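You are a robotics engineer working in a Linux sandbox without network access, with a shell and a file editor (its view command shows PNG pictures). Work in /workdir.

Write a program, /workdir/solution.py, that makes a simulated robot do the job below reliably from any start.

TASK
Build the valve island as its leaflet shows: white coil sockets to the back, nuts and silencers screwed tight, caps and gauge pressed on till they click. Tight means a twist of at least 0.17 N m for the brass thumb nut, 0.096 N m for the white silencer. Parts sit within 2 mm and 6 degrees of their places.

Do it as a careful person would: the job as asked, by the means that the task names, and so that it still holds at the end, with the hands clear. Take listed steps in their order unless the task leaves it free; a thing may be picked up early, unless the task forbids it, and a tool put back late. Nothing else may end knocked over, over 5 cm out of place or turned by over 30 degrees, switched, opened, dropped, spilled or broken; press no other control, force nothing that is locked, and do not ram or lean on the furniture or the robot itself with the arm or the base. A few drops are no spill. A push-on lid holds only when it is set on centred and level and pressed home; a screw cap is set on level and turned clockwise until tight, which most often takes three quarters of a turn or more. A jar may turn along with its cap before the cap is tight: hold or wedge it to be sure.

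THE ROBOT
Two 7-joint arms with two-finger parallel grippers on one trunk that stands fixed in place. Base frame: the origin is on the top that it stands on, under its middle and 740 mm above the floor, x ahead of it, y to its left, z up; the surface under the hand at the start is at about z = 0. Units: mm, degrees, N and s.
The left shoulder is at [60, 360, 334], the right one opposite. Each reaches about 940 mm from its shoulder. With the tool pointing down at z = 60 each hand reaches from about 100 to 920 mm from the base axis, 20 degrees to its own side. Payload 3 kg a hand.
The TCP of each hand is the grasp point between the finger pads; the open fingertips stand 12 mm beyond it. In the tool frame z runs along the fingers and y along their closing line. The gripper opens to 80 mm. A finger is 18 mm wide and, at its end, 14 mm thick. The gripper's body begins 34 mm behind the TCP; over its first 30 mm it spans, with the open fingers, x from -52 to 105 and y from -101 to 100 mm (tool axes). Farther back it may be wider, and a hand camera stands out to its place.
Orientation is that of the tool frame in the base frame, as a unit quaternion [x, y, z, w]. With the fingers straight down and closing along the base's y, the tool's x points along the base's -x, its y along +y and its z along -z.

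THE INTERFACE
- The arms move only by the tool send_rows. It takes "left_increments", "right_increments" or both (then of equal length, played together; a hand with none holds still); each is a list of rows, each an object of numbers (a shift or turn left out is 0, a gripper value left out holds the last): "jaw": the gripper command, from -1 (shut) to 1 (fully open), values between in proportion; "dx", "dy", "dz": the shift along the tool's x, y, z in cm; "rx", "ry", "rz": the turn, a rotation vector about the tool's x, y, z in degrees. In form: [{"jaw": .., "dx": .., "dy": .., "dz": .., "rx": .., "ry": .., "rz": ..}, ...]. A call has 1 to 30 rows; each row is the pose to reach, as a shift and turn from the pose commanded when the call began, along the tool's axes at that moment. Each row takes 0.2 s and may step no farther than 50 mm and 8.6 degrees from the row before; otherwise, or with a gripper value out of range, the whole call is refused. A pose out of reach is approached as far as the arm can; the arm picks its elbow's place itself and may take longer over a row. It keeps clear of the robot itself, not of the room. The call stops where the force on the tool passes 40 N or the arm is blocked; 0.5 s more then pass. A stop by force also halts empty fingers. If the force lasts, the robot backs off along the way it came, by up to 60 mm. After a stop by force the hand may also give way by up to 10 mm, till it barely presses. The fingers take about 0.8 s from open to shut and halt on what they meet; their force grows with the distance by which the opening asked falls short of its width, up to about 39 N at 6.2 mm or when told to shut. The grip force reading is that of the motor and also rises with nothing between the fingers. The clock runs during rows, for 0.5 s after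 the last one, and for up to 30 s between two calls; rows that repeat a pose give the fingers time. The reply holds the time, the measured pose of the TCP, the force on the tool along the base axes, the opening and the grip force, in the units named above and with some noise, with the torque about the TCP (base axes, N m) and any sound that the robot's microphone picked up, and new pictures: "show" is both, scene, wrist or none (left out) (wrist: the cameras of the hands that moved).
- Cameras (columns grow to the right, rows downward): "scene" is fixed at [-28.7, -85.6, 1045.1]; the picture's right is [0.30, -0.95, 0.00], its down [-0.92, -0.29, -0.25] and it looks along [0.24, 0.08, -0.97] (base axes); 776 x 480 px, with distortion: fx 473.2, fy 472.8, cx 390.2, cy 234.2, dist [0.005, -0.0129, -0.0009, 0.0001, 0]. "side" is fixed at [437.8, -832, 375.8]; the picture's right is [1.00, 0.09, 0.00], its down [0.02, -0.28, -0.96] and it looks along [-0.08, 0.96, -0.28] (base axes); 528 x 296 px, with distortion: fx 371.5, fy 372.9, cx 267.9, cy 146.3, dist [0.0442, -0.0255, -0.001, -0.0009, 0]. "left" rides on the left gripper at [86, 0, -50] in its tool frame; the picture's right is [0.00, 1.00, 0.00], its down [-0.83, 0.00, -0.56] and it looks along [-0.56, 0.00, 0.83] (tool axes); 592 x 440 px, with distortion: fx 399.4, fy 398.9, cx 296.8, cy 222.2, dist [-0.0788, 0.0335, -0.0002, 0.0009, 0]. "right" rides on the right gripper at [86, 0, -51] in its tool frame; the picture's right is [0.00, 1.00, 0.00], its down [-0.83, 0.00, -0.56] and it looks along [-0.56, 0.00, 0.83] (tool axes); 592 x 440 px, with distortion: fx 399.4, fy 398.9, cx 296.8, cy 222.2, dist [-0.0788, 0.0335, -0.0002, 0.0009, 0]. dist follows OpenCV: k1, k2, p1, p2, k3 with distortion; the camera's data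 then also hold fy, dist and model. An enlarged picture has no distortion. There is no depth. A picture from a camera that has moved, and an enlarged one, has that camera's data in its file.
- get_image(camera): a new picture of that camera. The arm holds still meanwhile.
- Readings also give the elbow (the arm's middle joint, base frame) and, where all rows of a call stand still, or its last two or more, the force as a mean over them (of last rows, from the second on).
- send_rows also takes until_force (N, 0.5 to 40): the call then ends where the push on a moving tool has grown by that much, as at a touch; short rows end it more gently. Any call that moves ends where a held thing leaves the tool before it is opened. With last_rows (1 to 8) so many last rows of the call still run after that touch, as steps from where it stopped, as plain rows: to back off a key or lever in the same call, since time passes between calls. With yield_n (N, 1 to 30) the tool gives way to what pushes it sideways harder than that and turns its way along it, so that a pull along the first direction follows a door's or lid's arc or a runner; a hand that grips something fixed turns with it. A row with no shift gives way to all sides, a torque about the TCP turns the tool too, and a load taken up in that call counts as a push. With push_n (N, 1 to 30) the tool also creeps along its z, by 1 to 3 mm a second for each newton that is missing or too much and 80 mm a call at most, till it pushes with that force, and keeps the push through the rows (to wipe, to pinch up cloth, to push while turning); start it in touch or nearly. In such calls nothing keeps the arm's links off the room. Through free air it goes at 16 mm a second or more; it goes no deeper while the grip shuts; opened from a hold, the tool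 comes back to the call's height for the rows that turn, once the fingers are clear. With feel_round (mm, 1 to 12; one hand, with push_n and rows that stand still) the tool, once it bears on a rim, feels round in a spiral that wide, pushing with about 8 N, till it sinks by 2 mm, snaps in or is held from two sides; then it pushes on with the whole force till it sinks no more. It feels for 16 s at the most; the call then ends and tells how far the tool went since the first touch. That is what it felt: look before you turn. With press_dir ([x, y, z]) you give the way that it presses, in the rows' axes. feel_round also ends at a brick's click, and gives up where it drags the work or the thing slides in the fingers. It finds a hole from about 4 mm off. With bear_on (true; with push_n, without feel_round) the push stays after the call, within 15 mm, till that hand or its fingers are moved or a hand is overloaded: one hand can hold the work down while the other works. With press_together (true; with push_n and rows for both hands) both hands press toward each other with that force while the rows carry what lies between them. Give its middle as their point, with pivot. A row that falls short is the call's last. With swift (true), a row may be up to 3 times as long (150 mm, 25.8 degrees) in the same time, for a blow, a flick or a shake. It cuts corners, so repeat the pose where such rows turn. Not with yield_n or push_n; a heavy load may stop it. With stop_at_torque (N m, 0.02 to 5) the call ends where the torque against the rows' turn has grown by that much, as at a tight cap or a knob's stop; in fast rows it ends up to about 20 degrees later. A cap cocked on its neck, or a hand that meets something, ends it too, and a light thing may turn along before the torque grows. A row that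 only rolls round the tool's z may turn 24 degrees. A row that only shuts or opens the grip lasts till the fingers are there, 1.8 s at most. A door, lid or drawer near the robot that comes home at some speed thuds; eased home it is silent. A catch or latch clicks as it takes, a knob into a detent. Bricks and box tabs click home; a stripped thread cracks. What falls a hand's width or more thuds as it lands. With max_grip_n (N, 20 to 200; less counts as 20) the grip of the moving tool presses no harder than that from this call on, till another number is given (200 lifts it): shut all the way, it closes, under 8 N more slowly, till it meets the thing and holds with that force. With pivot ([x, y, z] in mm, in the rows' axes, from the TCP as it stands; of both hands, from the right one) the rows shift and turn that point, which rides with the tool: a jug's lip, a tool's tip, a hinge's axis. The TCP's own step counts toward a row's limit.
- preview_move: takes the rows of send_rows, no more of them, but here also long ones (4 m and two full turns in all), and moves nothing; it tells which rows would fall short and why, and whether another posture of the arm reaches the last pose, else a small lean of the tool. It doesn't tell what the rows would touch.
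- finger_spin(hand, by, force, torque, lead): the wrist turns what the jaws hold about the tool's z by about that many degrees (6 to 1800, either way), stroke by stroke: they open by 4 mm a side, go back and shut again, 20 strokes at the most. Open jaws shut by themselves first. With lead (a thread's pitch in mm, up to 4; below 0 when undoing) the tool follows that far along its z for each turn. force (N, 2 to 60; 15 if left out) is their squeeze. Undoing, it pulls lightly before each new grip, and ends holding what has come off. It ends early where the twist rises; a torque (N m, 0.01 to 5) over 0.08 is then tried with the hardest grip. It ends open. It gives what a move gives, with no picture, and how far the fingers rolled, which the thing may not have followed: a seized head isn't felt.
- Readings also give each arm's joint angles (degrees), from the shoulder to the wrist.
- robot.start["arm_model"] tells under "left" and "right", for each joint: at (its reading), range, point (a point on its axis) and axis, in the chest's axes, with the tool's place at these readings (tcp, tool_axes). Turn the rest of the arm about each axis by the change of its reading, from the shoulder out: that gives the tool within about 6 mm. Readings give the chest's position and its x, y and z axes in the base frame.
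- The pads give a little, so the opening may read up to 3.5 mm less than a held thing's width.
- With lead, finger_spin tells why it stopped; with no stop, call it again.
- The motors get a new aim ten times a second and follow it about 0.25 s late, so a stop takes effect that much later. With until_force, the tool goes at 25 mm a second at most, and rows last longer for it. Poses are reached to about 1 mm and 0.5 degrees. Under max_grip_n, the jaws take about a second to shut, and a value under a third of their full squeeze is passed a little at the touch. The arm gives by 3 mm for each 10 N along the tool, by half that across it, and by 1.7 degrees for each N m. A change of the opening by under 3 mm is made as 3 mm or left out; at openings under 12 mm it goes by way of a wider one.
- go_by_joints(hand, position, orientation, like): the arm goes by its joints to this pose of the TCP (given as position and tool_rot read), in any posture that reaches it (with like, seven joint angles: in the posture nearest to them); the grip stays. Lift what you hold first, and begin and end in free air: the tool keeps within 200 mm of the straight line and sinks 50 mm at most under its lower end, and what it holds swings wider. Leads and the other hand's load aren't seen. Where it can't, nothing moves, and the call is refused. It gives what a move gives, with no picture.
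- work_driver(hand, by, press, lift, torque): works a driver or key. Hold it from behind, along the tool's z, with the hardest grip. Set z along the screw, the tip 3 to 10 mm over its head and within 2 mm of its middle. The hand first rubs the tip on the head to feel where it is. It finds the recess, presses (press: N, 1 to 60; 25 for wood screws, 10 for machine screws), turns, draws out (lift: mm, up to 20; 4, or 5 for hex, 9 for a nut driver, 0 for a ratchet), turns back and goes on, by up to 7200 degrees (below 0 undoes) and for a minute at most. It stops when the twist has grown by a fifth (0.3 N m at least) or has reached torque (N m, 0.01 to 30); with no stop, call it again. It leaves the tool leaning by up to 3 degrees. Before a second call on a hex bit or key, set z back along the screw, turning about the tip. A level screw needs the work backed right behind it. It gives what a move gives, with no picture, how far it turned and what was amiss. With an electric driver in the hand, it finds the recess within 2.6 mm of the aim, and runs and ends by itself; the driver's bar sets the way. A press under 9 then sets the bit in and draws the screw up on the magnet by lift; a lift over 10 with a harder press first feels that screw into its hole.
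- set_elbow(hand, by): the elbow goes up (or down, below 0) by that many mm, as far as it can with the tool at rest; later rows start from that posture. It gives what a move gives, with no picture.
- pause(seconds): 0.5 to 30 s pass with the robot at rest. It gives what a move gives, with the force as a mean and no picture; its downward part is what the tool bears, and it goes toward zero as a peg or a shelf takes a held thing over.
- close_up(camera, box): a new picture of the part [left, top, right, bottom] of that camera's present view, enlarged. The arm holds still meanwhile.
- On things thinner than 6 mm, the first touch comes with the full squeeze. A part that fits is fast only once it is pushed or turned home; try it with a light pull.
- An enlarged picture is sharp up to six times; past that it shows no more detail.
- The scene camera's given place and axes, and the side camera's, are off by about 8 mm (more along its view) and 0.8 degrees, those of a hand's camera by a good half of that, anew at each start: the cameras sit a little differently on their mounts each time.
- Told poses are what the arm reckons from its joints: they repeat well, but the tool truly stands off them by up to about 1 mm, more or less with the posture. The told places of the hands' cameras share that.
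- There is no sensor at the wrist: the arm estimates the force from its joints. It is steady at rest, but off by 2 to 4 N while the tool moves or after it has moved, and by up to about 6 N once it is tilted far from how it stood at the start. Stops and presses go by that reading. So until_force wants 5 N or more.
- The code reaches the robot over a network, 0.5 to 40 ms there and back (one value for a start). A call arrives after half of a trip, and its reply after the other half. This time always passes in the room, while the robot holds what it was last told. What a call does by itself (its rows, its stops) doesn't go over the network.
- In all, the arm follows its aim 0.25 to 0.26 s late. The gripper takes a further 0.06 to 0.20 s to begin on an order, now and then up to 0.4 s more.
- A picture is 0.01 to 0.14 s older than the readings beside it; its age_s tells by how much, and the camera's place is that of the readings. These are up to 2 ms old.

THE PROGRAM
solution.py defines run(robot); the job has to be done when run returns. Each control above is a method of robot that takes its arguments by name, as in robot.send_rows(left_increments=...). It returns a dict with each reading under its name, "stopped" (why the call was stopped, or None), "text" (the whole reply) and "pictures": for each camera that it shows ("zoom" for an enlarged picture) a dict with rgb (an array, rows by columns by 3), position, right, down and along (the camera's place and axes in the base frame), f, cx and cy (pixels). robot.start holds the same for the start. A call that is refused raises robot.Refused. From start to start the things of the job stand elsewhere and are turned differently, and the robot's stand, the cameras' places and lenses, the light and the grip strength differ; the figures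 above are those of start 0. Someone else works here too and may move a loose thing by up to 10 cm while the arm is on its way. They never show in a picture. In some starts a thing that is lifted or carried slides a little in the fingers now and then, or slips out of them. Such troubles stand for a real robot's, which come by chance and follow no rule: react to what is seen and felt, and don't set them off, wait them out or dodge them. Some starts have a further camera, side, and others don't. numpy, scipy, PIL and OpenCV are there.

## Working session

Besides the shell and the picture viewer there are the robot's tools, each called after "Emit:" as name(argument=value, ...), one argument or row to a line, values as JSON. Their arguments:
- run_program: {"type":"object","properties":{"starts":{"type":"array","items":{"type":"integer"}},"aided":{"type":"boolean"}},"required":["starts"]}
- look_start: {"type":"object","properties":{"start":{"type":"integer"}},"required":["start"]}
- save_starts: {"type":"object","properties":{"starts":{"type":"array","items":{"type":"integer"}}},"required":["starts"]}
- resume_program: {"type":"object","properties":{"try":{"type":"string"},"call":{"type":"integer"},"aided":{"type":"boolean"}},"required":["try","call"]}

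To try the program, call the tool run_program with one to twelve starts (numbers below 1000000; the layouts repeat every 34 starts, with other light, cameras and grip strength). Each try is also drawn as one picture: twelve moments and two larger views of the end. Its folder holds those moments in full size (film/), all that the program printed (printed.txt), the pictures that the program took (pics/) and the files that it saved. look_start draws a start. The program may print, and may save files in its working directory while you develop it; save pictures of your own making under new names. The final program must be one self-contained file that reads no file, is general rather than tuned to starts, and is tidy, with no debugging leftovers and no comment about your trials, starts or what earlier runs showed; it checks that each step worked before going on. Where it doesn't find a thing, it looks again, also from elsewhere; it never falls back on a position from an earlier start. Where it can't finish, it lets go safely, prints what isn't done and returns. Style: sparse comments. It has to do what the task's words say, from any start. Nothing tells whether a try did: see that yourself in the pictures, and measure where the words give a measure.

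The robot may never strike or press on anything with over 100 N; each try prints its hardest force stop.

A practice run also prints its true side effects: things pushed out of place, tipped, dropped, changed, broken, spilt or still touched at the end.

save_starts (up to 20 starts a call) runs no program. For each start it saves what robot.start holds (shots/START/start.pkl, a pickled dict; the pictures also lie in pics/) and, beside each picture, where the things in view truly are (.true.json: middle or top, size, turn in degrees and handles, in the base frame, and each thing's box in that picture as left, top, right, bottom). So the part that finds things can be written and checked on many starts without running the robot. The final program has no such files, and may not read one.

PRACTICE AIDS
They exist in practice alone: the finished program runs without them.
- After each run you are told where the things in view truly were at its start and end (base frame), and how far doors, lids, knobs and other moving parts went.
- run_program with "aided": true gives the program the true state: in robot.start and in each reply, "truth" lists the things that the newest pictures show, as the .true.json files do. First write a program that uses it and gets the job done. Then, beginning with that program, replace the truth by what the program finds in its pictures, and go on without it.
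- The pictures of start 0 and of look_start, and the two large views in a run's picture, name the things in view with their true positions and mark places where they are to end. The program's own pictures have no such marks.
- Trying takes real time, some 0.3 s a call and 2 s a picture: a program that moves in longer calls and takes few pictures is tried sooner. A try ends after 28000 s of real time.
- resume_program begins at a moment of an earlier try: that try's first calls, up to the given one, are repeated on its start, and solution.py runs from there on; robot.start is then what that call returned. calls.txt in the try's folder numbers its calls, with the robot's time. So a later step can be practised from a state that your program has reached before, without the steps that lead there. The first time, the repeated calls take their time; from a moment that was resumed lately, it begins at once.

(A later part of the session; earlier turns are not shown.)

```bash
cd /workdir; cat src/p0_head.py src/p1_kin.py src/p6_rig.py
```

```text
"""Builds the valve island: seals, valves, bar, nuts, coils, caps, silencers, gauge."""
import copy
import itertools
import re
from collections import namedtuple
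from contextlib import contextmanager

import cv2
import numpy as np
from scipy.optimize import least_squares
from scipy.spatial import ConvexHull, cKDTree
from scipy.spatial.transform import Rotation

cv2.setNumThreads(1)
HANDS = ("left", "right")
UP = np.array([0.0, 0.0, 1.0])


class Trouble(Exception):
    """A step did not work; the caller may try another way."""


# ---------------------------------------------------------------- poses

def pose(xyz=(0, 0, 0), rot=None):
    T = np.eye(4)
    T[:3, 3] = xyz
    if rot is not None:
        T[:3, :3] = rot
    return T


def shift(x=0.0, y=0.0, z=0.0):
    return pose((x, y, z))


def turn(axis, degrees):
    return pose(rot=Rotation.from_euler(axis, degrees, degrees=True).as_matrix())


def twist(v):
    """Pose from a shift (mm) and a rotation vector (degrees)."""
    return pose(v[:3], Rotation.from_rotvec(np.radians(v[3:6])).as_matrix())


def untwist(T):
    return np.r_[T[:3, 3], np.degrees(Rotation.from_matrix(T[:3, :3]).as_rotvec())]


def inv(T):
    return pose(-T[:3, :3].T @ T[:3, 3], T[:3, :3].T)


def apply(T, points):
    return np.asarray(points, float) @ T[:3, :3].T + T[:3, 3]


def unit(v):
    return v / np.sqrt((v * v).sum(-1, keepdims=True) + 1e-18)


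def wrap(degrees, period=360.0):
    return (degrees + period / 2) % period - period / 2


def yaw_of(T):
    return np.degrees(np.arctan2(T[1, 0], T[0, 0]))


def tilt_of(T):
    return np.degrees(np.arccos(np.clip(T[2, 2], -1, 1)))


def line_yaw(line):
    """The yaw of a tool that closes along this level line."""
    return np.degrees(np.arctan2(-line[0], line[1]))


def alike(A, B, mm, degrees):
    change = untwist(inv(A) @ B)
    return np.linalg.norm(change[:3]) < mm and np.linalg.norm(change[3:]) < degrees


def heading_of(T):
    return np.degrees(np.arctan2(T[1, 2], T[0, 2]))


def other(hand):
    return "left" if hand == "right" else "right"


DOWN = turn("y", 180)


# ---------------------------------------------------------------- arm model

def axis_rotations(axis, degrees):
    a = np.radians(degrees)[..., None, None]
    K = axis[..., [[0, 2, 1], [2, 1, 0], [1, 0, 2]]] * [[0, -1, 1], [1, 0, -1], [-1, 1, 0]]
    return np.eye(3) + np.sin(a) * K + (1 - np.cos(a)) * (K @ K)


def angle_about(axis, u, v):
    """The turn about axis that takes u towards v."""
    along = (u @ axis) * (v @ axis)
    return np.degrees(np.arctan2(np.cross(u, v) @ axis, (u * v).sum(-1) - along))


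def two_turns(a, b, u, v, branch):
    """Turns about a and b (at right angles) with Ra Rb u = v."""
    ca, cb = v @ a, u @ b
    rest = (u * u).sum(-1) - ca ** 2 - cb ** 2
    side = branch * np.sqrt(np.maximum(rest, 0))
    mid = ca[:, None] * a + cb[:, None] * b + side[:, None] * np.cross(a, b)
    return angle_about(a, mid, v), angle_about(b, u, mid), rest > 0


def ball_row(a, b, radius, count):
    return [[*p, radius] for p in np.linspace(a, b, count)]


# Balls round the hand, in tool axes: body, camera, bracket, back plate, fingers.
HAND_BALLS = np.array(ball_row((0, -72, -68), (0, 72, -68), 36, 7)
                      + [[88, 0, -52, 22], [58, 0, -82, 14], [-36, 0, -68, 24]]
                      + ball_row((0, -30, -12), (0, 30, -12), 22, 3), float)
# The camera mast with its bracket and its head, in the base frame.
MAST_BALLS = np.array([[0, 0, 15, 48], [0, 0, 70, 38]] + ball_row((-95, 0, 105), (45, 0, 105), 30, 5)
                      + ball_row((-8, 0, 150), (-162, 0, 800), 22, 20) + [[-175, 0, 890, 110]], float)


class Arm:
    """Kinematics of one arm, and balls that enclose its links."""

    def __init__(self, model, chest):
        self.limits, self.errors = np.array(model["range"], float), np.zeros(10)
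        self.axes = unit(np.array(model["axis"], float) @ chest[:3, :3].T)
        self.points = apply(chest, model["point"])
        self.tool = chest @ pose(model["tcp"], Rotation.from_matrix(np.array(model["tool_axes"]).T).as_matrix())
        # Restate the model with every joint at zero.
        links = self.links(-np.array(model["at"], float)[None])[0]
        self.axes = np.array([T[:3, :3] @ a for T, a in zip(links, self.axes)])
        self.points = np.array([apply(T, p) for T, p in zip(links, self.points)])
        self.tool = links[6] @ self.tool
        p, a = self.points, self.axes
        self.shoulder, self.wrist = p[1], p[5]
        fore = p[5] - unit(a[4]) * ((p[5] - p[3]) @ a[4])
        along = unit(p[5] - fore)
        on_tool = lambda *xyz: apply(self.tool, xyz)
        balls = [
            ball_row(p[1] - 190 * UP, p[1], 62, 4) + ball_row(p[1] - 65 * a[1], p[1] + 65 * a[1], 62, 2),
            ball_row(p[1] + 60 * UP, p[2] - 60 * UP, 60, 4),
            ball_row(p[3] - 50 * a[3], p[3] + 50 * a[3], 60, 3) + [[*p[2], 55]],
            ball_row(fore + 40 * along, fore + 170 * along, 58, 3),
            ball_row(fore + 210 * along + 58 * a[5], p[5] + 85 * a[5], 45, 4) + [[*p[5], 56]],
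            ball_row(on_tool(0, 0, -245), on_tool(0, 0, -195), 48, 2),
            ball_row(on_tool(0, 0, -165), on_tool(0, 0, -125), 46, 2) + [[*on_tool(0, -66, -128), 30],
                                                                        [*on_tool(0, 66, -128), 30]]
            + [[*on_tool(*b[:3]), b[3]] for b in HAND_BALLS]]
        self.link_of = np.array([i for i, row in enumerate(balls) for _ in row])
        balls = np.array([b for row in balls for b in row])
        self.centres, self.radii = balls[:, :3], balls[:, 3]
        self.column, foot = balls[:4], p[1] * (1, 1, 0)
        self.foot = np.array(ball_row(foot + (0, 0, 20), foot + (0, 0, 100), 72, 3)
                             + ball_row(foot + (-50, 0, 40), foot + (-95, 0, 30), 85, 2))

    def links(self, q):
        out = np.tile(np.eye(4), (len(q), 7, 1, 1))
        out[..., :3, :3] = axis_rotations(self.axes, q)
        out[..., :3, 3] = self.points - (out[..., :3, :3] @ self.points[..., None])[..., 0]
        for i in range(1, 7):
            out[:, i] = out[:, i - 1] @ out[:, i]
        return out

    def tools(self, q):
        return self.links(np.atleast_2d(q))[:, 6] @ self.tool

    def bias(self, q):
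        """What takes a told pose to the true one, given the errors learnt for the joints and the arm's place."""
        told, true = self.tools([q, q + self.errors[:7]])
        return shift(*self.errors[7:]) @ true @ inv(told)

    def balls(self, q):
        T = self.links(np.atleast_2d(q))[:, self.link_of]
        return np.einsum("nbij,bj->nbi", T[..., :3, :3], self.centres) + T[..., :3, 3]

    def postures(self, T, step=4.0, margin=4.0):
        """All joint solutions for a tool pose, one family member per step of the last joint."""
        a, p = self.axes, self.points
        q7 = np.arange(self.limits[6, 0] + margin, self.limits[6, 1] - margin, step)
        R7 = axis_rotations(a[6], q7)
        whole = T @ inv(self.tool)
        seen = np.einsum("nij,j->ni", R7, apply(inv(whole), self.shoulder) - p[6]) + p[6] - self.wrist
        upper, lower = self.shoulder - p[3], self.wrist - p[3]
        lu, ll = np.linalg.norm(upper), np.linalg.norm(lower)
        cos = (lu ** 2 + ll ** 2 - (seen ** 2).sum(1)) / (2 * lu * ll)
        q4 = (angle_about(a[3], lower, upper) - np.degrees(np.arccos(np.clip(cos, -1, 1)))) % 360
        R4 = axis_rotations(a[3], q4)
        wanted = np.einsum("nji,j->ni", R4, upper) - lower
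        found = []
        for wrist_branch in (1, -1):
            q5, q6, ok = two_turns(a[4], a[5], seen, wanted, wrist_branch)
            rest = R4 @ axis_rotations(a[4], q5) @ axis_rotations(a[5], q6) @ R7
            R123 = whole[:3, :3] @ rest.transpose(0, 2, 1)
            for shoulder_branch in (1, -1):
                q1, q2, _ = two_turns(a[0], a[1], np.tile(a[2], (len(q7), 1)), R123 @ a[2], shoulder_branch)
                R3 = (axis_rotations(a[0], q1) @ axis_rotations(a[1], q2)).transpose(0, 2, 1) @ R123
                q3 = angle_about(a[2], a[1], R3 @ a[1])
                found.append(np.c_[q1, q2, q3, q4, q5, q6, q7][ok & (abs(cos) < 1)])
        q = np.vstack(found)
        return q[self.slack(q) > margin]

    def slack(self, q):
        return np.minimum(q - self.limits[:, 0], self.limits[:, 1] - q).min(-1)

    def own_gap(self, q, balls=None):
        """Least distance of the moving links to the arm's own foot and first links, and to the mast."""
        balls = self.balls(q) if balls is None else balls
        far, near = self.link_of >= 4, self.link_of <= 1
        gap = ball_gap(balls[:, far], self.radii[far], balls[:, near], self.radii[near])
        gap = np.minimum(gap, ball_gap(balls[:, far], self.radii[far], self.foot[:, :3], self.foot[:, 3]))
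        hand, fore = np.arange(len(far)) >= len(far) - len(HAND_BALLS), (self.link_of == 3) | (self.link_of == 4)
        gap = np.minimum(gap, ball_gap(balls[:, hand], self.radii[hand], balls[:, fore], self.radii[fore]) + 10)
        out = self.link_of >= 2
        return np.minimum(gap, ball_gap(balls[:, out], self.radii[out], MAST_BALLS[:, :3], MAST_BALLS[:, 3]))


def ball_gap(a, ra, b, rb):
    square = (a * a).sum(-1)[..., :, None] + (b * b).sum(-1)[..., None, :] - 2 * a @ np.swapaxes(b, -1, -2)
    return (np.sqrt(np.maximum(square, 0)) - ra[:, None] - rb).min((-1, -2))


# ---------------------------------------------------------------- the robot

ROW_KEYS = ("dx", "dy", "dz", "rx", "ry", "rz")


def as_rows(hand, moves):
    return {hand + "_increments": [dict(zip(ROW_KEYS, (m * (0.1, 0.1, 0.1, 1, 1, 1)).tolist())) for m in moves]}


class Rig:
    """The robot's readings, and its moves in terms of base-frame poses."""

    def __init__(self, robot):
        self.robot, self.state = robot, dict(robot.start)
        chest = pose(self.state["chest position"], np.array(self.state["chest axes"]).T)
        self.arms = {h: Arm(self.state["arm_model"][h], chest) for h in HANDS}
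        self.cameras = {h: Camera(self.arms[h]) for h in HANDS}
        self.lenses = {h: View(self.state["pictures"][h], self.cameras[h]) for h in HANDS}
        self.pairs = {h: [(self.told(h), self.lenses[h].told)] for h in HANDS}
        for hand in HANDS:
            self.learn_mount(hand)
        self.sounds = []

    def call(self, control, **arguments):
        try:
            reply = getattr(self.robot, control)(**arguments)
        except self.robot.Refused as refusal:
            raise Trouble(f"{control} was refused: {refusal}")
        self.state.update(reply)
        if reply.get("heard"):
            self.sounds.append(str(reply["heard"]))
        return reply

    def told(self, hand):
        return pose(self.state[hand + "_position"], Rotation.from_quat(self.state[hand + "_tool_rot"]).as_matrix())

    def tool(self, hand):
        return self.arms[hand].bias(self.joints(hand)) @ self.told(hand)

    def learn_mount(self, hand):
        pairs, camera = self.pairs[hand], self.cameras[hand]
        first = inv(pairs[0][0]) @ pairs[0][1]

        def misses(x):
            return np.r_[0.1 * x[6:], np.ravel([untwist(inv(shift(*x[6:]) @ tool @ first @ twist(x)) @ eye)
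                                                for tool, eye in pairs])]

        x = least_squares(misses, np.zeros(9)).x
        camera.mount, camera.offset = first @ twist(x), x[6:]

    def joints(self, hand):
        return np.array(self.state[hand + "_joint angles"], float)

    def opening(self, hand):
        return float(self.state[hand + "_opening"])

    def moves(self, hand, goals, step, spin=8.0):
        """Shifts and turns in the tool's axes, one for each row, that lead in straight lines through the goals."""
        back, last, out = inv(self.tool(hand)), np.zeros(6), []
        for goal in goals:
            move = untwist(back @ goal)
            change = move - last
            count = int(np.ceil(max(np.linalg.norm(change[:3]) / step, np.linalg.norm(change[3:]) / spin, 0.1)))
            out += [last + change * (k + 1) / count for k in range(count)]
            last = move
        return out if len(out) <= 30 else self.moves(hand, goals, 1.2 * step, min(1.2 * spin, 24.0))

    def preview(self, hand, moves):
        """Why these moves would fall short, if they would."""
        text = self.call("preview_move", **as_rows(hand, moves))["text"]
        return text.partition("would fall short")[2]

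    def can_glide(self, hand, *goals):
        """Whether the arm gets through the goals; before the last two rows it may swerve a little."""
        moves = self.moves(hand, goals, 20)
        fault = self.preview(hand, moves)
        short = re.search(r"(\d+) \(.*?short by ([\d.]+) mm and ([\d.]+)", fault)
        return not fault or bool(short) and int(short[1]) < len(moves) - 1 and float(short[2]) + float(short[3]) < 12

    def glide(self, hand, *goals, step=20.0, **options):
        return self.call("send_rows", **as_rows(hand, self.moves(hand, goals, step)), **options)

    def back_off(self, hand, *goals, step=20.0):
        """The same away from a touch, whose force can stop the first row."""
        if "in row 1 " in (self.glide(hand, *goals, step=step)["stopped"] or ""):
            self.glide(hand, *goals, step=step)

    def jaws(self, hand, width):
        self.call("send_rows", **{hand + "_increments": [{"jaw": float(np.clip(width / 40 - 1, -1, 1))}]})

    def swing(self, hand, T, q):
        T = inv(self.arms[hand].bias(q)) @ T
        return self.call("go_by_joints", hand=hand, position=T[:3, 3].tolist(), like=q.tolist(),
                         orientation=Rotation.from_matrix(T[:3, :3]).as_quat().tolist())

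    def bulk(self, joints, hand=None):
        """The robot as one posed shape, without the wrist of that hand."""
        balls = [MAST_BALLS]
        for side, arm in self.arms.items():
            links = np.c_[arm.balls(joints[side])[0], arm.radii]
            balls += [links[arm.link_of < 5] if side == hand else links, arm.foot]
        balls = np.vstack(balls)
        return Balls(balls[:, :3], balls[:, 3]), np.eye(4)

    def screens(self, hand, T, opening, joints):
        """What of the robot can block this hand's camera."""
        fingers = [(SHAPES["finger"], T @ turn("z", a) @ shift(y=opening / 2)) for a in (0, 180)]
        return [self.bulk(joints, hand)] + fingers

    def look(self, hand):
        picture = self.call("get_image", camera=hand)["pictures"][hand]
        joints = {h: self.joints(h) for h in HANDS}
        screens = self.screens(hand, self.tool(hand), self.opening(hand), joints)
        view = View(picture, self.cameras[hand], joints[hand], screens)
        self.pairs[hand].append((self.told(hand), view.told))
        return view

    def gaze(self, hand, target, yaw, distance, slant):
        """The tool pose from which the camera sees target at that distance, slant degrees off the vertical."""
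        R = turn("z", yaw) @ DOWN @ turn("y", 34 - slant)
        camera = R @ self.cameras[hand].mount
        return shift(*(target - distance * camera[:3, 2] - camera[:3, 3])) @ R
```

```bash
cd /workdir; cat src/p7_room.py
```

```text
# ---------------------------------------------------------------- keeping clear

# Boxes in tool axes, as x, y and z ranges: body, back plate, camera, its bracket and the wrist.
BODY = np.array([[-23, 23, -101, 101, -58, -34], [-32, 32, -101, 101, -104, -58], [-52, -23, -25, 25, -90, -47],
                 [68, 96, -17, 17, -68, -32], [96, 105, -17, 17, -62, -40], [25, 70, -8, 8, -100, -58],
                 [-48, 48, -48, 48, -260, -104], [-32, 32, -92, 92, -150, -104]], float)
BOX_CORNERS = np.array([[x, y, z] for x in (0, 1) for y in (2, 3) for z in (4, 5)])
WALL, WINDOW = 420.0, -730.0


def finger_boxes(opening):
    w = opening / 2
    one = np.array([[-9, 9, w, w + 14.5, -6, 12], [-10, 10, w, w + 21, -20, -6], [-11, 11, w, w + 28, -34, -20]])
    return np.vstack([one, one[:, [0, 1, 3, 2, 4, 5]] * (1, 1, -1, -1, 1, 1)])


def bounds(opening, load=None):
    """Boxes round the fingers, the rest of the hand, and a load that is given as a part and its pose there."""
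    boxes = [finger_boxes(opening), BODY]
    if load:
        corners = apply(load[1], load[0].shape.corners)
        boxes.append(np.c_[corners.min(0), corners.max(0)].reshape(1, 6))
    return np.vstack(boxes)


class Room:
    """What stands on the bench, and ways for the arms to get about among it."""

    def __init__(self, rig):
        self.rig, self.things, self.island, self.table = rig, [], None, 0.0
        self.loads = dict.fromkeys(HANDS)
        self.parking, self.bases, self.slots = {}, {}, []
        self.trail, self.barred = {hand: [] for hand in HANDS}, []
        for (hand, arm), side in zip(rig.arms.items(), (1, -1)):
            q = arm.postures(shift(320, 470 * side, 620) @ DOWN)
            self.parking[hand] = q[np.argmin(np.abs(q[:, [0, 2, 4]]).sum(1))]
            second = rig.arms[other(hand)]
            margins = ((arm.column, 15), (arm.foot, 25), (second.column, 32), (second.foot, 25), (MAST_BALLS, 8))
            self.bases[hand] = np.vstack([balls + (0, 0, 0, margin) for balls, margin in margins])
        self.update()

    def update(self):
        """To be called when things have come, gone or moved."""
        cloud = np.vstack([apply(t.T, t.shape.cloud) for t in self.things] + [np.zeros((0, 3))])
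        self.cloud, self.tree, self.tall = cloud.T.copy(), cKDTree(cloud), cKDTree(cloud[cloud[:, 2] > self.table + 60])

    def named(self, name):
        return [t for t in self.things if t.name == name]

    def others(self, *things):
        return [t for t in self.things if t not in things]

    def replace(self, old, new):
        self.things = self.others(*old) + list(new)
        self.update()

    def plane_gaps(self, points):
        gap = points[..., 2] - self.table
        if self.island is not None:
            local = apply(inv(self.island), points)
            gap = np.minimum(gap, np.minimum(WALL - local[..., 1], local[..., 0] - WINDOW))
        return gap

    def box_gaps(self, T, boxes, far=25.0):
        """Distances, up to far, from boxes in the axes of T to the things and to the table and walls."""
        corners = apply(T, boxes[:, BOX_CORNERS])
        flat = self.plane_gaps(corners).min(1)
        low, high = corners.min((0, 1))[:, None] - far, corners.max((0, 1))[:, None] + far
        near = self.cloud.compress(((self.cloud > low) & (self.cloud < high)).all(0), 1)
        near, gaps = T[:3, :3].T @ (near - T[:3, 3:]), np.full(len(boxes), far)
        for i, box in enumerate(boxes[..., None] if near.size else ()):
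            out = np.maximum(box[::2] - near, near - box[1::2])
            out = out.compress(out.max(0) < far, 1)
            if out.size:
                gaps[i] = min(far, (np.linalg.norm(out.clip(0), axis=0) + out.max(0).clip(None, 0)).min())
        return gaps, flat

    def hand_gaps(self, T, opening):
        """The room round the fingers, round the rest of the hand, and under the fingertips."""
        gaps, flat = self.box_gaps(T, bounds(opening))
        return gaps[:6].min(), min(gaps[6:].min(), flat[6:].min()), flat[:6].min()

    def outward(self, T):
        """The level direction from the nearest of the mast and the arms' bases to T."""
        away = (T[:3, 3] - [0 * UP, *(arm.shoulder for arm in self.rig.arms.values())]) * (1, 1, 0)
        return unit(away[np.argmin(np.linalg.norm(away, axis=1))])

    def way_up(self, hand, q, T, boxes, least=45.0):
        """Two poses that lead from T to over the island, straight up and then, where the arm is cramped, aside;
        and the posture at the second, if there is one."""
        low = apply(T, boxes[:, BOX_CORNERS])[..., 2].min()
        start, top = shift(z=least) @ T, shift(z=max(self.table + 130 - low, least)) @ T
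        best, most = (start, top, None), -np.inf
        out = self.outward(T)
        for aside, bend, lean in ((0, 0, 0), (45, 0, 0), (90, 0, 0), (70, 70, 0), (70, -70, 0), (55, 0, 14)):
            leaning = twist(np.r_[0, 0, 0, lean * np.cross(out, UP)]) @ top
            high = pose(top[:3, 3] + apply(turn("z", bend), aside * out), leaning[:3, :3])
            way = np.linspace(start, high, 6)[1:] if aside else [high]
            if most < 15 and min(np.min(self.box_gaps(P, boxes)) for P in way) > 6:
                found = self.follow(hand, q, high)
                if found is not None and (spare := self.base_gaps(hand, found)[0]) > most:
                    best, most = (start, high, found), spare
        return best

    def base_gaps(self, hand, q):
        """By how much forearm and hand keep farther from the bases and the mast than the robot itself insists on."""
        arm, bases = self.rig.arms[hand], self.bases[hand]
        far = arm.link_of >= 3
        return ball_gap(arm.balls(q)[:, far], arm.radii[far], bases[:, :3], bases[:, 3])

    def arm_gaps(self, hand, q, beside=None):
        """The room round the arm's links in each posture, with the other arm parked or at beside."""
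        arm, second = self.rig.arms[hand], self.rig.arms[other(hand)]
        balls = arm.balls(q)
        fixed = np.vstack([np.c_[second.balls(self.parking[other(hand)] if beside is None else beside)[0],
                                 second.radii], second.foot])
        gap = np.minimum(arm.own_gap(q, balls), ball_gap(balls, arm.radii, fixed[:, :3], fixed[:, 3]) - 10)
        links = (arm.link_of >= 2) & (arm.link_of <= 5)
        room = np.minimum(self.plane_gaps(balls[:, links]),
                          self.tall.query(balls[:, links], distance_upper_bound=150)[0]) - arm.radii[links]
        return np.minimum(gap, room.min(1) - 10)

    def postures(self, hand, T, least=0.0):
        """The postures that reach T with room to spare, and the cost of each, the cheapest first."""
        arm = self.rig.arms[hand]
        q = arm.postures(T, 6.0)
        if not len(q):
            return q, np.zeros(0)
        gap = self.arm_gaps(hand, q)
        cost = (12 * np.exp(-arm.slack(q) / 10) + 6 * np.exp(-(q[:, 3] - arm.limits[3, 0]) / 25)
                + 8 * np.exp(-gap.clip(0) / 20) + 5 * np.exp(-self.base_gaps(hand, q).clip(-30) / 18)
                + (q[:, 2] / 60) ** 2 + (q[:, 4] / 70) ** 2 + 3 * (q[:, 5] < -10))
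        order = [i for i in np.argsort(cost) if gap[i] > least]
        return q[order], cost[order]

    def follow(self, hand, q, T):
        """The posture for T that is nearest to q, if there is one close by."""
        found, cost = self.postures(hand, T)
        if len(found):
            change = np.linalg.norm(found - q, axis=1)
            best = np.argmin(change + 2 * cost)
            if change[best] < 70:
                return found[best]
        return None

    def leeway(self, hand, q):
        """For each posture, by how much the room round arm, hand and load passes what a swing needs."""
        boxes = bounds(self.rig.opening(hand), self.loads[hand])
        hands = np.array([np.min(self.box_gaps(T, boxes)) for T in self.rig.arms[hand].tools(q)])
        links = self.arm_gaps(hand, q, self.rig.joints(other(hand)))
        return np.array([hands - 18, links - 8, self.base_gaps(hand, q) - 8])

    def is_free(self, hand, postures):
        """Whether the arm can swing through these postures; near its ends the way may be as tight as they are."""
        q = np.vstack([np.linspace(a, b, int(np.abs(b - a).max() / 4) + 4) for a, b in itertools.pairwise(postures)])
        spare = self.leeway(hand, q)
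        way = np.r_[0, np.linalg.norm(np.diff(self.rig.arms[hand].tools(q)[:, :3, 3], axis=0), axis=1).cumsum()]
        at_ends = np.minimum(spare[:, :1] + 0.1 * way, spare[:, -1:] + 0.1 * (way[-1] - way)) - 1
        return (spare >= np.minimum(0, at_ends)).all()

    def detours(self, hand, a, b):
        """Lists of postures to pass on the way from a to b, the shortest first."""
        arm = self.rig.arms[hand]
        yield []
        ends = [a, b]
        for lift, out in ((40, 0), (90, 0), (170, 0), (40, 60), (120, 110)):
            for i, q in enumerate((a, b)):
                T = arm.tools(q)[0]
                raised = self.follow(hand, q, shift(*out * self.outward(T) + lift * UP) @ T)
                ends[i] = ends[i] if raised is None else raised
            yield ends
        chance, back = np.random.default_rng(0), self.trail[hand][:-5:-1]
        for attempt in range(90):
            middle = self.parking[hand] + chance.normal(0, 20, 7) * (attempt > 2)
            middle[6] = (a[6] + b[6]) / 2
            if arm.slack(middle) > 5:
                yield ([ends[0], middle, ends[1]], [middle], back[:attempt % 4 + 1] + [middle])[attempt % 3]

    def route(self, hand, q):
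        """The stops on a free way to the posture q, with none of the hops that have failed."""
        start = self.rig.joints(hand)
        for via in self.detours(hand, start, q):
            legs = [(a, b) for a, b in itertools.pairwise([start, *via, q]) if np.abs(b - a).max() > 0.5]
            stops = [p for a, b in legs for p in
                     np.linspace(a, b, int(np.abs((b - a) * (1, 1, 1, 1, 0.6, 0.8, 0.3)).max() / 50) + 2)[1:]]
            hops = [np.r_[hop] for hop in itertools.pairwise([start, *stops])]
            if all(np.abs(hop - old).max() > 8 for hop in hops for side, old in self.barred if side == hand) \
                    and self.is_free(hand, [start, *via, q]):
                return stops
        raise Trouble("there is no free way for the arm")

    def hop(self, hand, T, q):
        """One stretch of a way; False if the robot declines it."""
        rig, start = self.rig, self.rig.joints(hand)
        self.barred.append((hand, np.r_[start, q]))
        try:
            reply = rig.swing(hand, T, q)
        except Trouble:
            if not (alike(T, rig.tool(hand), 130, 45) and rig.can_glide(hand, T)):
                return False
            reply = rig.glide(hand, T, step=30)
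        self.trail[hand].append(start)
        if reply["stopped"] or np.linalg.norm((rig.tool(hand) - T)[:3, 3]) > 8:
            raise Trouble("the arm was stopped on its way")
        self.barred.pop()
        return True

    def travel(self, hand, q, T=None):
        """Swings the arm through free air to the posture q, which has the tool at T."""
        for _ in range(5):
            stops = self.route(hand, q)
            if all(self.hop(hand, T if T is not None and stop is stops[-1] else self.rig.arms[hand].tools(stop)[0], stop)
                   for stop in stops):
                return
        raise Trouble("the robot declines all ways for the arm")

    def allows(self, hand, T):
        """Whether the robot itself counts this pose as clear of its body."""
        self.park(other(hand))
        fault = self.rig.preview(hand, [untwist(inv(self.rig.tool(hand)) @ T)])
        return not fault or "another posture" in fault

    def reach(self, hand, T):
        """Brings the tool to T, with the other arm parked."""
        q, cost = self.postures(hand, T)
        if not len(q):
            raise Trouble("out of reach")
        self.park(other(hand))
        self.travel(hand, q[np.argmin(cost + np.linalg.norm(q - self.rig.joints(hand), axis=1) / 60)], T)

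    def park(self, hand, within=12):
        if np.abs(self.rig.joints(hand) - self.parking[hand]).max() > within:
            self.travel(hand, self.parking[hand])
```

```bash
cd /workdir; cat src/pa_plan.py
```

```text
# ---------------------------------------------------------------- ways to take a part and put it down

X, Y, Z = np.eye(3)
# Where the pads go: a point of the part, the closing line (None for any line across its axis), the width
# there, and how far the fingertips pass the point. The part may shift as a rough hold closes on it.
Hold = namedtuple("Hold", "point line width depth rough", defaults=[False])
VALVE_HOLDS = [Hold((0, STEM_BACK, 48), None, 9, 10), Hold((0, 0, 18), Y, 52, 7), Hold((0, 0, 18), X, 22, 7)]
HOLDS = {
    "seal": [Hold((0, 0, 2.5), Y, 52, 4.5), Hold((0, 0, 2.5), X, 22, 4.5)],
    "blue valve": VALVE_HOLDS,
    "red valve": VALVE_HOLDS,
    "green valve": VALVE_HOLDS,
    "block": [Hold((0, 0, 21), Y, 52, 10), Hold((0, 0, 21), X, 22, 10)],
    "bar": [Hold((x, 0, 4), Y, 16, 3) for x in (8, -8, 17, -17)],
    "nut": [Hold((0, 0, 10), None, 24.5, 8), Hold((0, 0, 9), None, 24.5, 5.5)],
    "coil": [Hold((0, 4.5, 18), Y, 33, 8), Hold((0, 0, 18), X, 22, 8)],
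    "cap": [Hold((0, 0, 8), None, 18, 6.5)],
    "silencer": [Hold((0, 0, 24), None, 18, 8), Hold((0, 0, 28), None, 18, 5.5), Hold((0, 0, 12), Z, 40, 6)],
    "gauge": [Hold((0, 0, 27), None, 40, 6)],
}
PITCHES = range(-50, 71, 10)
TOUCH, LEAN = 9.0, 18.0


class Berth:
    """A place on a base for a part. The part meets its pins or its hole at the height entry over that place,
    and may be let go up to drop too high; sweep is the turn that the wrist must be able to make there."""

    fastened = False

    def __init__(self, name, T, base, entry=0.0, drop=1.5, sweep=0.0):
        self.name, self.T, self.base, self.entry, self.drop, self.sweep = name, T, base, entry, drop, sweep
        self.most_slant = 2.5 if sweep else 82

    def suits(self, part, T):
        """Whether the hand can bring the part here after taking it at T."""
        return tilt_of(self.T @ inv(part.T) @ T @ DOWN) <= self.most_slant

    def goals(self, held):
        """The poses that all count as this place, each with a cost, as far as the fingers close level there."""
        period, line = KINDS[self.name].period, (self.T @ inv(held))[:3, 1]
        if abs(line[2]) > 0.3:
            return []
        yaws = np.arange(0, 360, period)
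        if period == ROUND:
            yaws = np.arange(0, 360, 15) + yaw_of(self.T) - line_yaw(line)
        return [(0.0, pose(self.T[:3, 3], (turn("z", yaw) @ self.T)[:3, :3])) for yaw in yaws]

    def has(self, part):
        """Whether the part stands in this place already, home or not."""
        off = part.T[:3, 3] - self.T[:3, 3]
        return np.hypot(*off[:2]) < 2.5 and -3 < off[2] < self.entry + 1 and tilt_of(part.T) < 6

    def has_room(self, room, goal):
        return True

    def settled(self, goal):
        return goal

    def seat(self, worker, hand, T, stance):
        """Brings the load down to where it is let go; T is the tool's pose with the load at home."""
        height = worker.peck(hand, T, self.entry, stance.lift or -0.5, TOUCH)
        if height is not None and height > stance.lift + 2:
            worker.feel(hand, 10)
            height = (worker.rig.tool(hand) - T)[2, 3]
        return height is not None and height < max(self.entry - 4, stance.lift + 2)

    def fasten(self, worker, hand, part, T, stance):
        pass


class Rest:
    """A free spot where a part is to lie with its axis tilt degrees off the vertical, and toward heading if that
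    is given. It may be let go a little short of that tilt, and then settles. The hand cannot lean far close to
    the table, so a part that is being turned over may be let go higher."""

    base, sweep, most_slant, fastened = None, 0.0, 82, False

    def __init__(self, part, spot, tilt, heading=None):
        self.name, self.spot, self.tilt, self.heading = part.name, spot, tilt, heading
        self.drop = 15 if abs(tilt - tilt_of(part.T)) > 30 else 7 if part.name in ("seal", "bar") else 4

    def suits(self, part, T):
        return bool(self.pitches(inv(T) @ part.T))

    def pitches(self, held):
        """Pairs of a pitch of the tool and of how far the part is from its tilt with it, the nearest first."""
        pitches = np.arange(-55, 76, 5)
        upward = np.sin(np.radians(pitches)) * held[0, 2] - np.cos(np.radians(pitches)) * held[2, 2]
        off = abs(np.degrees(np.arccos(upward.clip(-1, 1))) - self.tilt)
        return [(pitches[i], off[i]) for i in np.argsort(off + abs(pitches) / 100)[:9] if off[i] < LEAN]

    def lay(self, R):
        shape = SHAPES[self.name]
        return resting(shape, shift(*self.spot) @ pose(rot=R[:3, :3]) @ shift(*-shape.middle), self.spot[2])

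    def goals(self, held):
        out = []
        for pitch, off in self.pitches(held):
            R = DOWN @ turn("y", pitch) @ held
            yaws = range(0, 360, 45) if self.heading is None else [self.heading - heading_of(R)]
            out += [(0.7 * off, self.lay(turn("z", yaw) @ R)) for yaw in yaws]
        return out

    def has_room(self, room, goal):
        return room.tree.query(apply(goal, SHAPES[self.name].cloud[::3]), distance_upper_bound=9)[0].min() > 8

    def settled(self, goal):
        axis = np.cross(UP, goal[:3, 2])
        return self.lay(twist(np.r_[0, 0, 0, unit(axis) * (self.tilt - tilt_of(goal))]) @ goal)

    def has(self, part):
        return False


class Stance:
    """A pose of the tool at a part, with the opening that has most room there and the arm's postures."""

    def __init__(self, T, lift, opening, cost):
        self.T, self.lift, self.opening, self.cost = T, lift, opening, cost
        self.q = self.high = self.q_high = self.granted = None


# The effort is what of the cost goes to taking the part.
Plan = namedtuple("Plan", "hand part hold pick berth goal place effort cost")


def grip_pose(point, yaw, pitch, depth):
    return shift(*point) @ turn("z", yaw) @ DOWN @ turn("y", pitch) @ shift(z=depth - 12)


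def stands_round(part):
    return KINDS[part.name].period == ROUND and abs(part.T[2, 2]) > 0.995


class Planner:
    def __init__(self, room):
        self.room, self.failed, self.shifted, self.cleared = room, [], [], []
        self.memo, self.need, self.asks = {}, 0.9, True

    def forget(self):
        self.memo, self.need = {}, 0.9

    @contextmanager
    def supposing(self, gone, come=()):
        room, things, memo = self.room, self.room.things, self.memo
        room.replace(gone, come)
        self.forget()
        try:
            yield
        finally:
            room.things, self.memo = things, memo
            room.update()

    def closings(self, part):
        """Rows of cost, hold and the tool's yaw, for all the ways to close the fingers level on the part."""
        axis = part.T[:3, 2]
        for rank, hold in enumerate(HOLDS[part.name]):
            if hold.line is None and abs(axis[2]) > 0.995:
                yaws = yaw_of(self.room.island if stands_round(part) else part.T) + np.arange(0, 360, 15)
            else:
                line = unit(np.cross(axis, UP)) if hold.line is None else part.T[:3, :3] @ hold.line
                yaws = line_yaw(line) + np.array([0, 180]) if abs(line[2]) < 0.3 else ()
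            yield from ((2.0 * rank, hold, yaw) for yaw in yaws)

    def rough_closings(self, part):
        """The same askew or off centre, which will do to get the part out of a corner."""
        cloud = apply(part.T, part.shape.cloud)
        for cost, hold, yaw in self.closings(part):
            skews = (0,) if hold.line is None else (0, 15, -15, 30, -30)
            for skew, aside in itertools.product(skews, (0, 4, -4) if stands_round(part) else (0, 4, -4, 8, -8)):
                frame = shift(*apply(part.T, hold.point)) @ turn("z", yaw + skew) @ shift(aside)
                x, y, z = apply(inv(frame), cloud).T
                y = y[(abs(x) < 9) & (z > -hold.depth)]
                if len(y) and 8 < np.ptp(y) < 66:
                    point = apply(inv(part.T) @ frame, (0, (y.min() + y.max()) / 2, 0))
                    rough = hold._replace(point=point, width=round(np.ptp(y)), rough=True)
                    yield cost + abs(skew) / 6 + abs(aside) / 2, rough, yaw + skew

    def grips(self, part, rough=False):
        """Rows of cost, hold and tool pose, the cheapest first."""
        out = [(cost + abs(pitch) / 5, hold, grip_pose(apply(part.T, hold.point), yaw, pitch, hold.depth))
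               for cost, hold, yaw in (self.rough_closings if rough else self.closings)(part) for pitch in PITCHES]
        return sorted(out, key=lambda grip: grip[0])

    def clearance(self, T, width, most):
        """A stance at T, or up to most above it, if the hand has room there."""
        room = self.room
        for lift in np.arange(0, most + 0.1, 1.0):
            at = shift(z=lift) @ T
            fingers, body, floor = room.hand_gaps(at, width + 5)
            short = self.need - min(fingers, floor, body - 3)
            if short <= 0:
                break
            if lift + short > most:
                return None
        else:
            return None
        sides = []
        for spare in (14, 9, 5):
            if room.hand_gaps(at, width + spare)[0] >= self.need:
                sides.append((min(room.hand_gaps(shift(z=3) @ at, width + spare)[0], spare / 2), width + spare))
        side, opening = max(sides)
        cost = 12 * np.exp(-side / 1.5) + 6 * np.exp(-body / 6) + 0.4 * lift + 0.1 * max(lift - 5, 0) ** 2
        return Stance(at, lift, opening, cost)

    def stance(self, hand, T, width, most, load=None, sweep=0.0):
        """The same, if this arm also gets there from above with that load."""
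        key = (T.round(1) + 0.0).tobytes(), width, most, sweep
        if key not in self.memo:
            self.memo[key] = self.clearance(T, width, most)
        if (hand, key) not in self.memo:
            self.memo[hand, key] = self.memo[key] and self.posture(hand, copy.copy(self.memo[key]), load, sweep)
        return self.memo[hand, key]

    def posture(self, hand, stance, load, sweep):
        room, arm, T = self.room, self.room.rig.arms[hand], stance.T
        failures = [F for h, F in self.failed if h == hand and alike(F, T, 20, 25)]
        if sum(alike(F, T, 8, 6) for F in failures) > 1:
            return None
        for angle in np.linspace(0, sweep, int(sweep / 15) + 1)[1:]:
            fingers, body, _ = room.hand_gaps(T @ turn("z", angle), stance.opening)
            if min(fingers, body - 3) < self.need:
                return None
        q, cost = room.postures(hand, T)
        if sweep and len(q):
            ends = q + sweep * np.eye(7)[6] * np.sign(arm.axes[6] @ arm.tool[:3, 2])
            keep = (arm.slack(ends) > 8) & (room.arm_gaps(hand, ends) > 0)
            q, cost = q[keep], cost[keep]
        if not len(q):
            return None
        stance.q, stance.cost = q[0], stance.cost + cost[0] + 9 * len(failures)
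        _, stance.high, stance.q_high = room.way_up(hand, q[0], T, bounds(stance.opening, load))
        return None if stance.q_high is None else stance

    def granted(self, hand, stance):
        """Near the arms' bases the robot has the last word on what is in reach."""
        if stance.granted is None:
            near = self.room.base_gaps(hand, np.array([stance.q, stance.q_high])) < 25
            stance.granted = not self.asks or all(
                self.room.allows(hand, T) for T, ask in zip((stance.T, stance.high), near) if ask)
        return stance.granted

    def put(self, hand, held, width, berth, limit=np.inf):
        """The cheapest way under that limit to bring a part that is so held to the berth: cost, goal and stance."""
        best, load = (limit, None, None), (Thing(berth.name, None), held)
        for cost, goal in berth.goals(held):
            T = goal @ inv(held)
            slant = tilt_of(T @ DOWN)
            cost += slant / 8
            if slant <= berth.most_slant and cost + 1 < best[0] and berth.has_room(self.room, goal):
                stance = self.stance(hand, T, width, berth.drop, load, berth.sweep)
                if stance and cost + stance.cost < best[0] and self.granted(hand, stance):
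                    best = (cost + stance.cost, goal, stance)
        return best

    def put_held(self, hand, held, width, berth):
        """The same for a part that is in the hand already, if need be with no room to spare."""
        for self.need, self.asks in ((0.9, True), (-0.8, True), (-0.8, False)):
            self.memo = {}
            _, goal, stance = self.put(hand, held, width, berth)
            if stance:
                return goal, stance
        raise Trouble(f"no way to set the {berth.name} down")

    def plan(self, part, berth, rough=False):
        """The cheapest way to take the part to the berth in one move, if there is any."""
        best, least = None, np.inf
        in_place = berth.fastened and berth.has(part)
        for base, hold, T in self.grips(part, rough):
            if least < base + 4:
                break
            for hand in HANDS if berth.suits(part, T) else ():
                pick = self.stance(hand, T, hold.width, 3.0 if rough else 5.0, None, berth.sweep * in_place)
                if pick and (effort := base + pick.cost) < least and self.granted(hand, pick):
                    cost, goal, place = (0, part.T, pick) if in_place else \
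                        self.put(hand, inv(pick.T) @ part.T, hold.width, berth, least - effort)
                    if place and (cost := cost + effort + np.abs(place.q - pick.q).max() / 60) < least:
                        best, least = Plan(hand, part, hold, pick, berth, goal, place, effort, cost), cost
        return best

    def free_spots(self, part):
        """Points of the bench with room all round, in easy reach, the best first."""
        room = self.room
        spots = np.array([(x, y, room.table) for x in range(200, 521, 20) for y in range(-420, 561, 20)], float)
        local = apply(inv(room.island), spots)
        spots = spots[(abs(local[:, 0]) < 380) & (local[:, 1] < 160)]
        flat = np.vstack([apply(t.T, t.shape.cloud)[:, :2] for t in room.others(part)])
        free = cKDTree(flat).query(spots[:, :2])[0] - min(part.shape.radius, 40)
        merit = np.minimum(free, 70) - np.linalg.norm((spots - (400, room.island[1, 3] / 2, 0)) * (2, 1, 0), axis=1) / 12
        out = []
        for i in np.argsort(-merit):
            if free[i] > 15 and all(np.linalg.norm(spots[i] - p) > 90 for p in out):
                out.append(spots[i])
        return out[:6]

    def stands(self, part, berth=None):
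        """Where the part can be stood upright to be taken anew."""
        room, name = self.room, part.name
        stands = [Berth(name, T, None) for T in room.slots if name == "seal"]
        # One of the holder's end holes is too narrow for a silencer.
        for holder, x in itertools.product(room.named("holder"), HOLDER_HOLES):
            if name == "gauge" or (name == "silencer" and x == 0):
                T = holder.T @ shift(x, 0, 15) @ IN_HOLDER[name]
                stands.append(Berth(name, T, holder, 10 if name == "gauge" else 8, 2))
        if name == "silencer" and berth:
            stands.append(Berth(name, shift(z=berth.loose) @ berth.T, berth.base, berth.entry - berth.loose, 0))
        stands = [stand for stand in stands if not stand.has(part) and not any(
            overlap(Thing(name, stand.T), t) for t in room.others(stand.base, part) if t.name in KINDS)]
        return stands if name in IN_HOLDER else stands + [Rest(part, spot, 0) for spot in self.free_spots(part)[:4]]

    def beds(self, part, tilt):
        """Where the part can be laid with that tilt, those with the most room along its axis first."""
        tree = cKDTree(np.vstack([apply(t.T, t.shape.cloud)[:, :2] for t in self.room.others(part)]))
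        ranked = []
        for spot, heading in itertools.product(self.free_spots(part), range(0, 360, 30)):
            lane = apply(shift(*spot) @ turn("z", heading), np.linspace((-40, 0, 0), (120, 0, 0), 9))
            merit = min(tree.query(lane[:, :2])[0].min(), 50) + min(lane[2:, 0].min() - 300, 0) / 5
            ranked.append((merit + 6 * np.cos(np.radians(heading - 225)), Rest(part, spot, tilt, heading)))
        return [rest for _, rest in sorted(ranked, key=lambda r: -r[0])[:30]]

    def rests(self, part):
        """Where the part can be put the way it lies."""
        if tilt_of(part.T) < 20:
            return [Rest(part, spot, 0) for spot in self.free_spots(part)[:4] if part.name != "silencer"]
        return self.beds(part, round(tilt_of(part.T)))[:12]

    def leads_on(self, plan, way, goal):
        """What that way to the goal gives once the plan has been carried out."""
        there = Thing(plan.part.name, plan.berth.settled(plan.goal))
        with self.supposing([plan.part], [there]):
            return way(there, goal)

    def upright(self, part, berth):
        """A move to the berth, or else to where the part stands ready for it."""
        if plan := self.plan(part, berth):
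            return plan
        plans = filter(None, (self.plan(part, stand) for stand in self.stands(part, berth)))
        if part.name in IN_HOLDER:
            return min(plans, key=lambda plan: plan.cost, default=None)
        return next((plan for plan in plans if self.leads_on(plan, self.plan, berth)), None)

    def lay_down(self, part, berth):
        """A move that lays a fallen part on its side where it can be stood up from."""
        fallback, flipped = None, tilt_of(part.T) > 120
        for bed in self.beds(part, 90 if flipped else round(tilt_of(part.T))):
            if plan := self.plan(part, bed):
                if self.leads_on(plan, self.upright, berth):
                    return plan
                if fallback is None and (flipped or np.linalg.norm(bed.spot - part.centre) > 60):
                    fallback = plan
        return fallback

    def approach(self, part, berth):
        """The next of the moves that take the part to the berth."""
        plan = self.upright(part, berth)
        if plan is None and tilt_of(part.T) >= 20:
            plan = self.lay_down(part, berth)
        if plan is None and tilt_of(part.T) > 120:
            plans = itertools.islice(self.removals(part, [False]), 3)
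            plan = next((plan for plan in plans if self.leads_on(plan, self.lay_down, berth)), None)
        return plan

    def removals(self, part, grips=(False, True)):
        """Moves that take the part to a free spot, those with a rough grip last."""
        for rough in grips:
            if any(self.stance(hand, T, hold.width, 3.0 if rough else 5.0)
                   for _, hold, T in self.grips(part, rough) for hand in HANDS):
                yield from filter(None, (self.plan(part, rest, rough) for rest in self.rests(part)))

    def dislodge(self, part, berth):
        """A move that gets the part out of a corner where it cannot be gripped well."""
        return next((plan for plan in self.removals(part, [True]) if self.leads_on(plan, self.approach, berth)), None)

    def make_room(self, part, berth):
        """A move that takes away a loose thing that is in the way at the part or at the berth."""
        def distance(thing):
            return min(np.linalg.norm(thing.centre - part.centre), np.linalg.norm(thing.centre - berth.T[:3, 3]) + 40)

        near = [t for t in self.room.others(part, *self.shifted) if t.loose and t.name in HOLDS and distance(t) < 130]
        near = sorted((t for t in near if t.name not in ("seal", "bar")), key=distance)[:5]
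        for count in range(1, len(near) + 1):
            with self.supposing(near[:count]):
                helps = self.approach(part, berth) or self.dislodge(part, berth)
            for thing in reversed(near[:count]) if helps else ():
                for plan in self.removals(thing):
                    if distance(Thing(thing.name, plan.goal)) > distance(thing) + 30:
                        self.shifted.append(thing)
                        return plan
        return None

    def next_move(self, parts, berth):
        parts = sorted(parts, key=lambda t: tilt_of(t.T))
        for self.asks, ways in ((True, [self.approach, self.dislodge, self.make_room]), (False, [self.approach])):
            self.forget()
            plans = [plan for part in parts if (plan := self.plan(part, berth))]
            if plans:
                return min(plans, key=lambda plan: plan.cost - 100 * berth.has(plan.part))
            for way, part in itertools.product(ways, parts):
                if not part.attached and (plan := way(part, berth)):
                    return plan
        return None

    def foresee(self, part, steps):
        """The first move for the part if it is left for the last berth of its kind among these steps."""
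        last = max(i for i, step in enumerate(steps) if step.name == part.name)
        used = {step.name for step in steps[:last]} - {part.name}
        come = [Thing(step.name, step.T) for step in steps[:last] if not alike(step.T, steps[last].T, 1, 1)]
        for thing in come:
            thing.fitted = True
        with self.supposing([t for t in self.room.things if t.loose and t.name in used], come):
            return self.approach(part, steps[last])

    def clearing_move(self, steps):
        """A move that takes a part away from the island before that grows so tall that the hand cannot get at it."""
        room, wanted = self.room, {step.name for step in steps[1:]} - {"seal"}
        self.asks = True
        self.forget()
        for part in [t for t in room.things if t.loose and t.name in wanted]:
            u, v, _ = abs(apply(inv(room.island), part.centre))
            if u > 260 or v > 170 or any(t is part and alike(T, part.T, 5, 180) for t, T in self.cleared):
                continue
            later, movable = self.foresee(part, steps), False
            for plan in itertools.islice(self.removals(part, [False] if later else [False, True]), 4):
                movable = True
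                if later and later.effort < plan.effort + 6:
                    break
                if (then := self.leads_on(plan, self.foresee, steps)) and not (later and later.effort < then.effort + 6):
                    return plan
            if later or movable:
                self.cleared.append((part, part.T))
        return None
```

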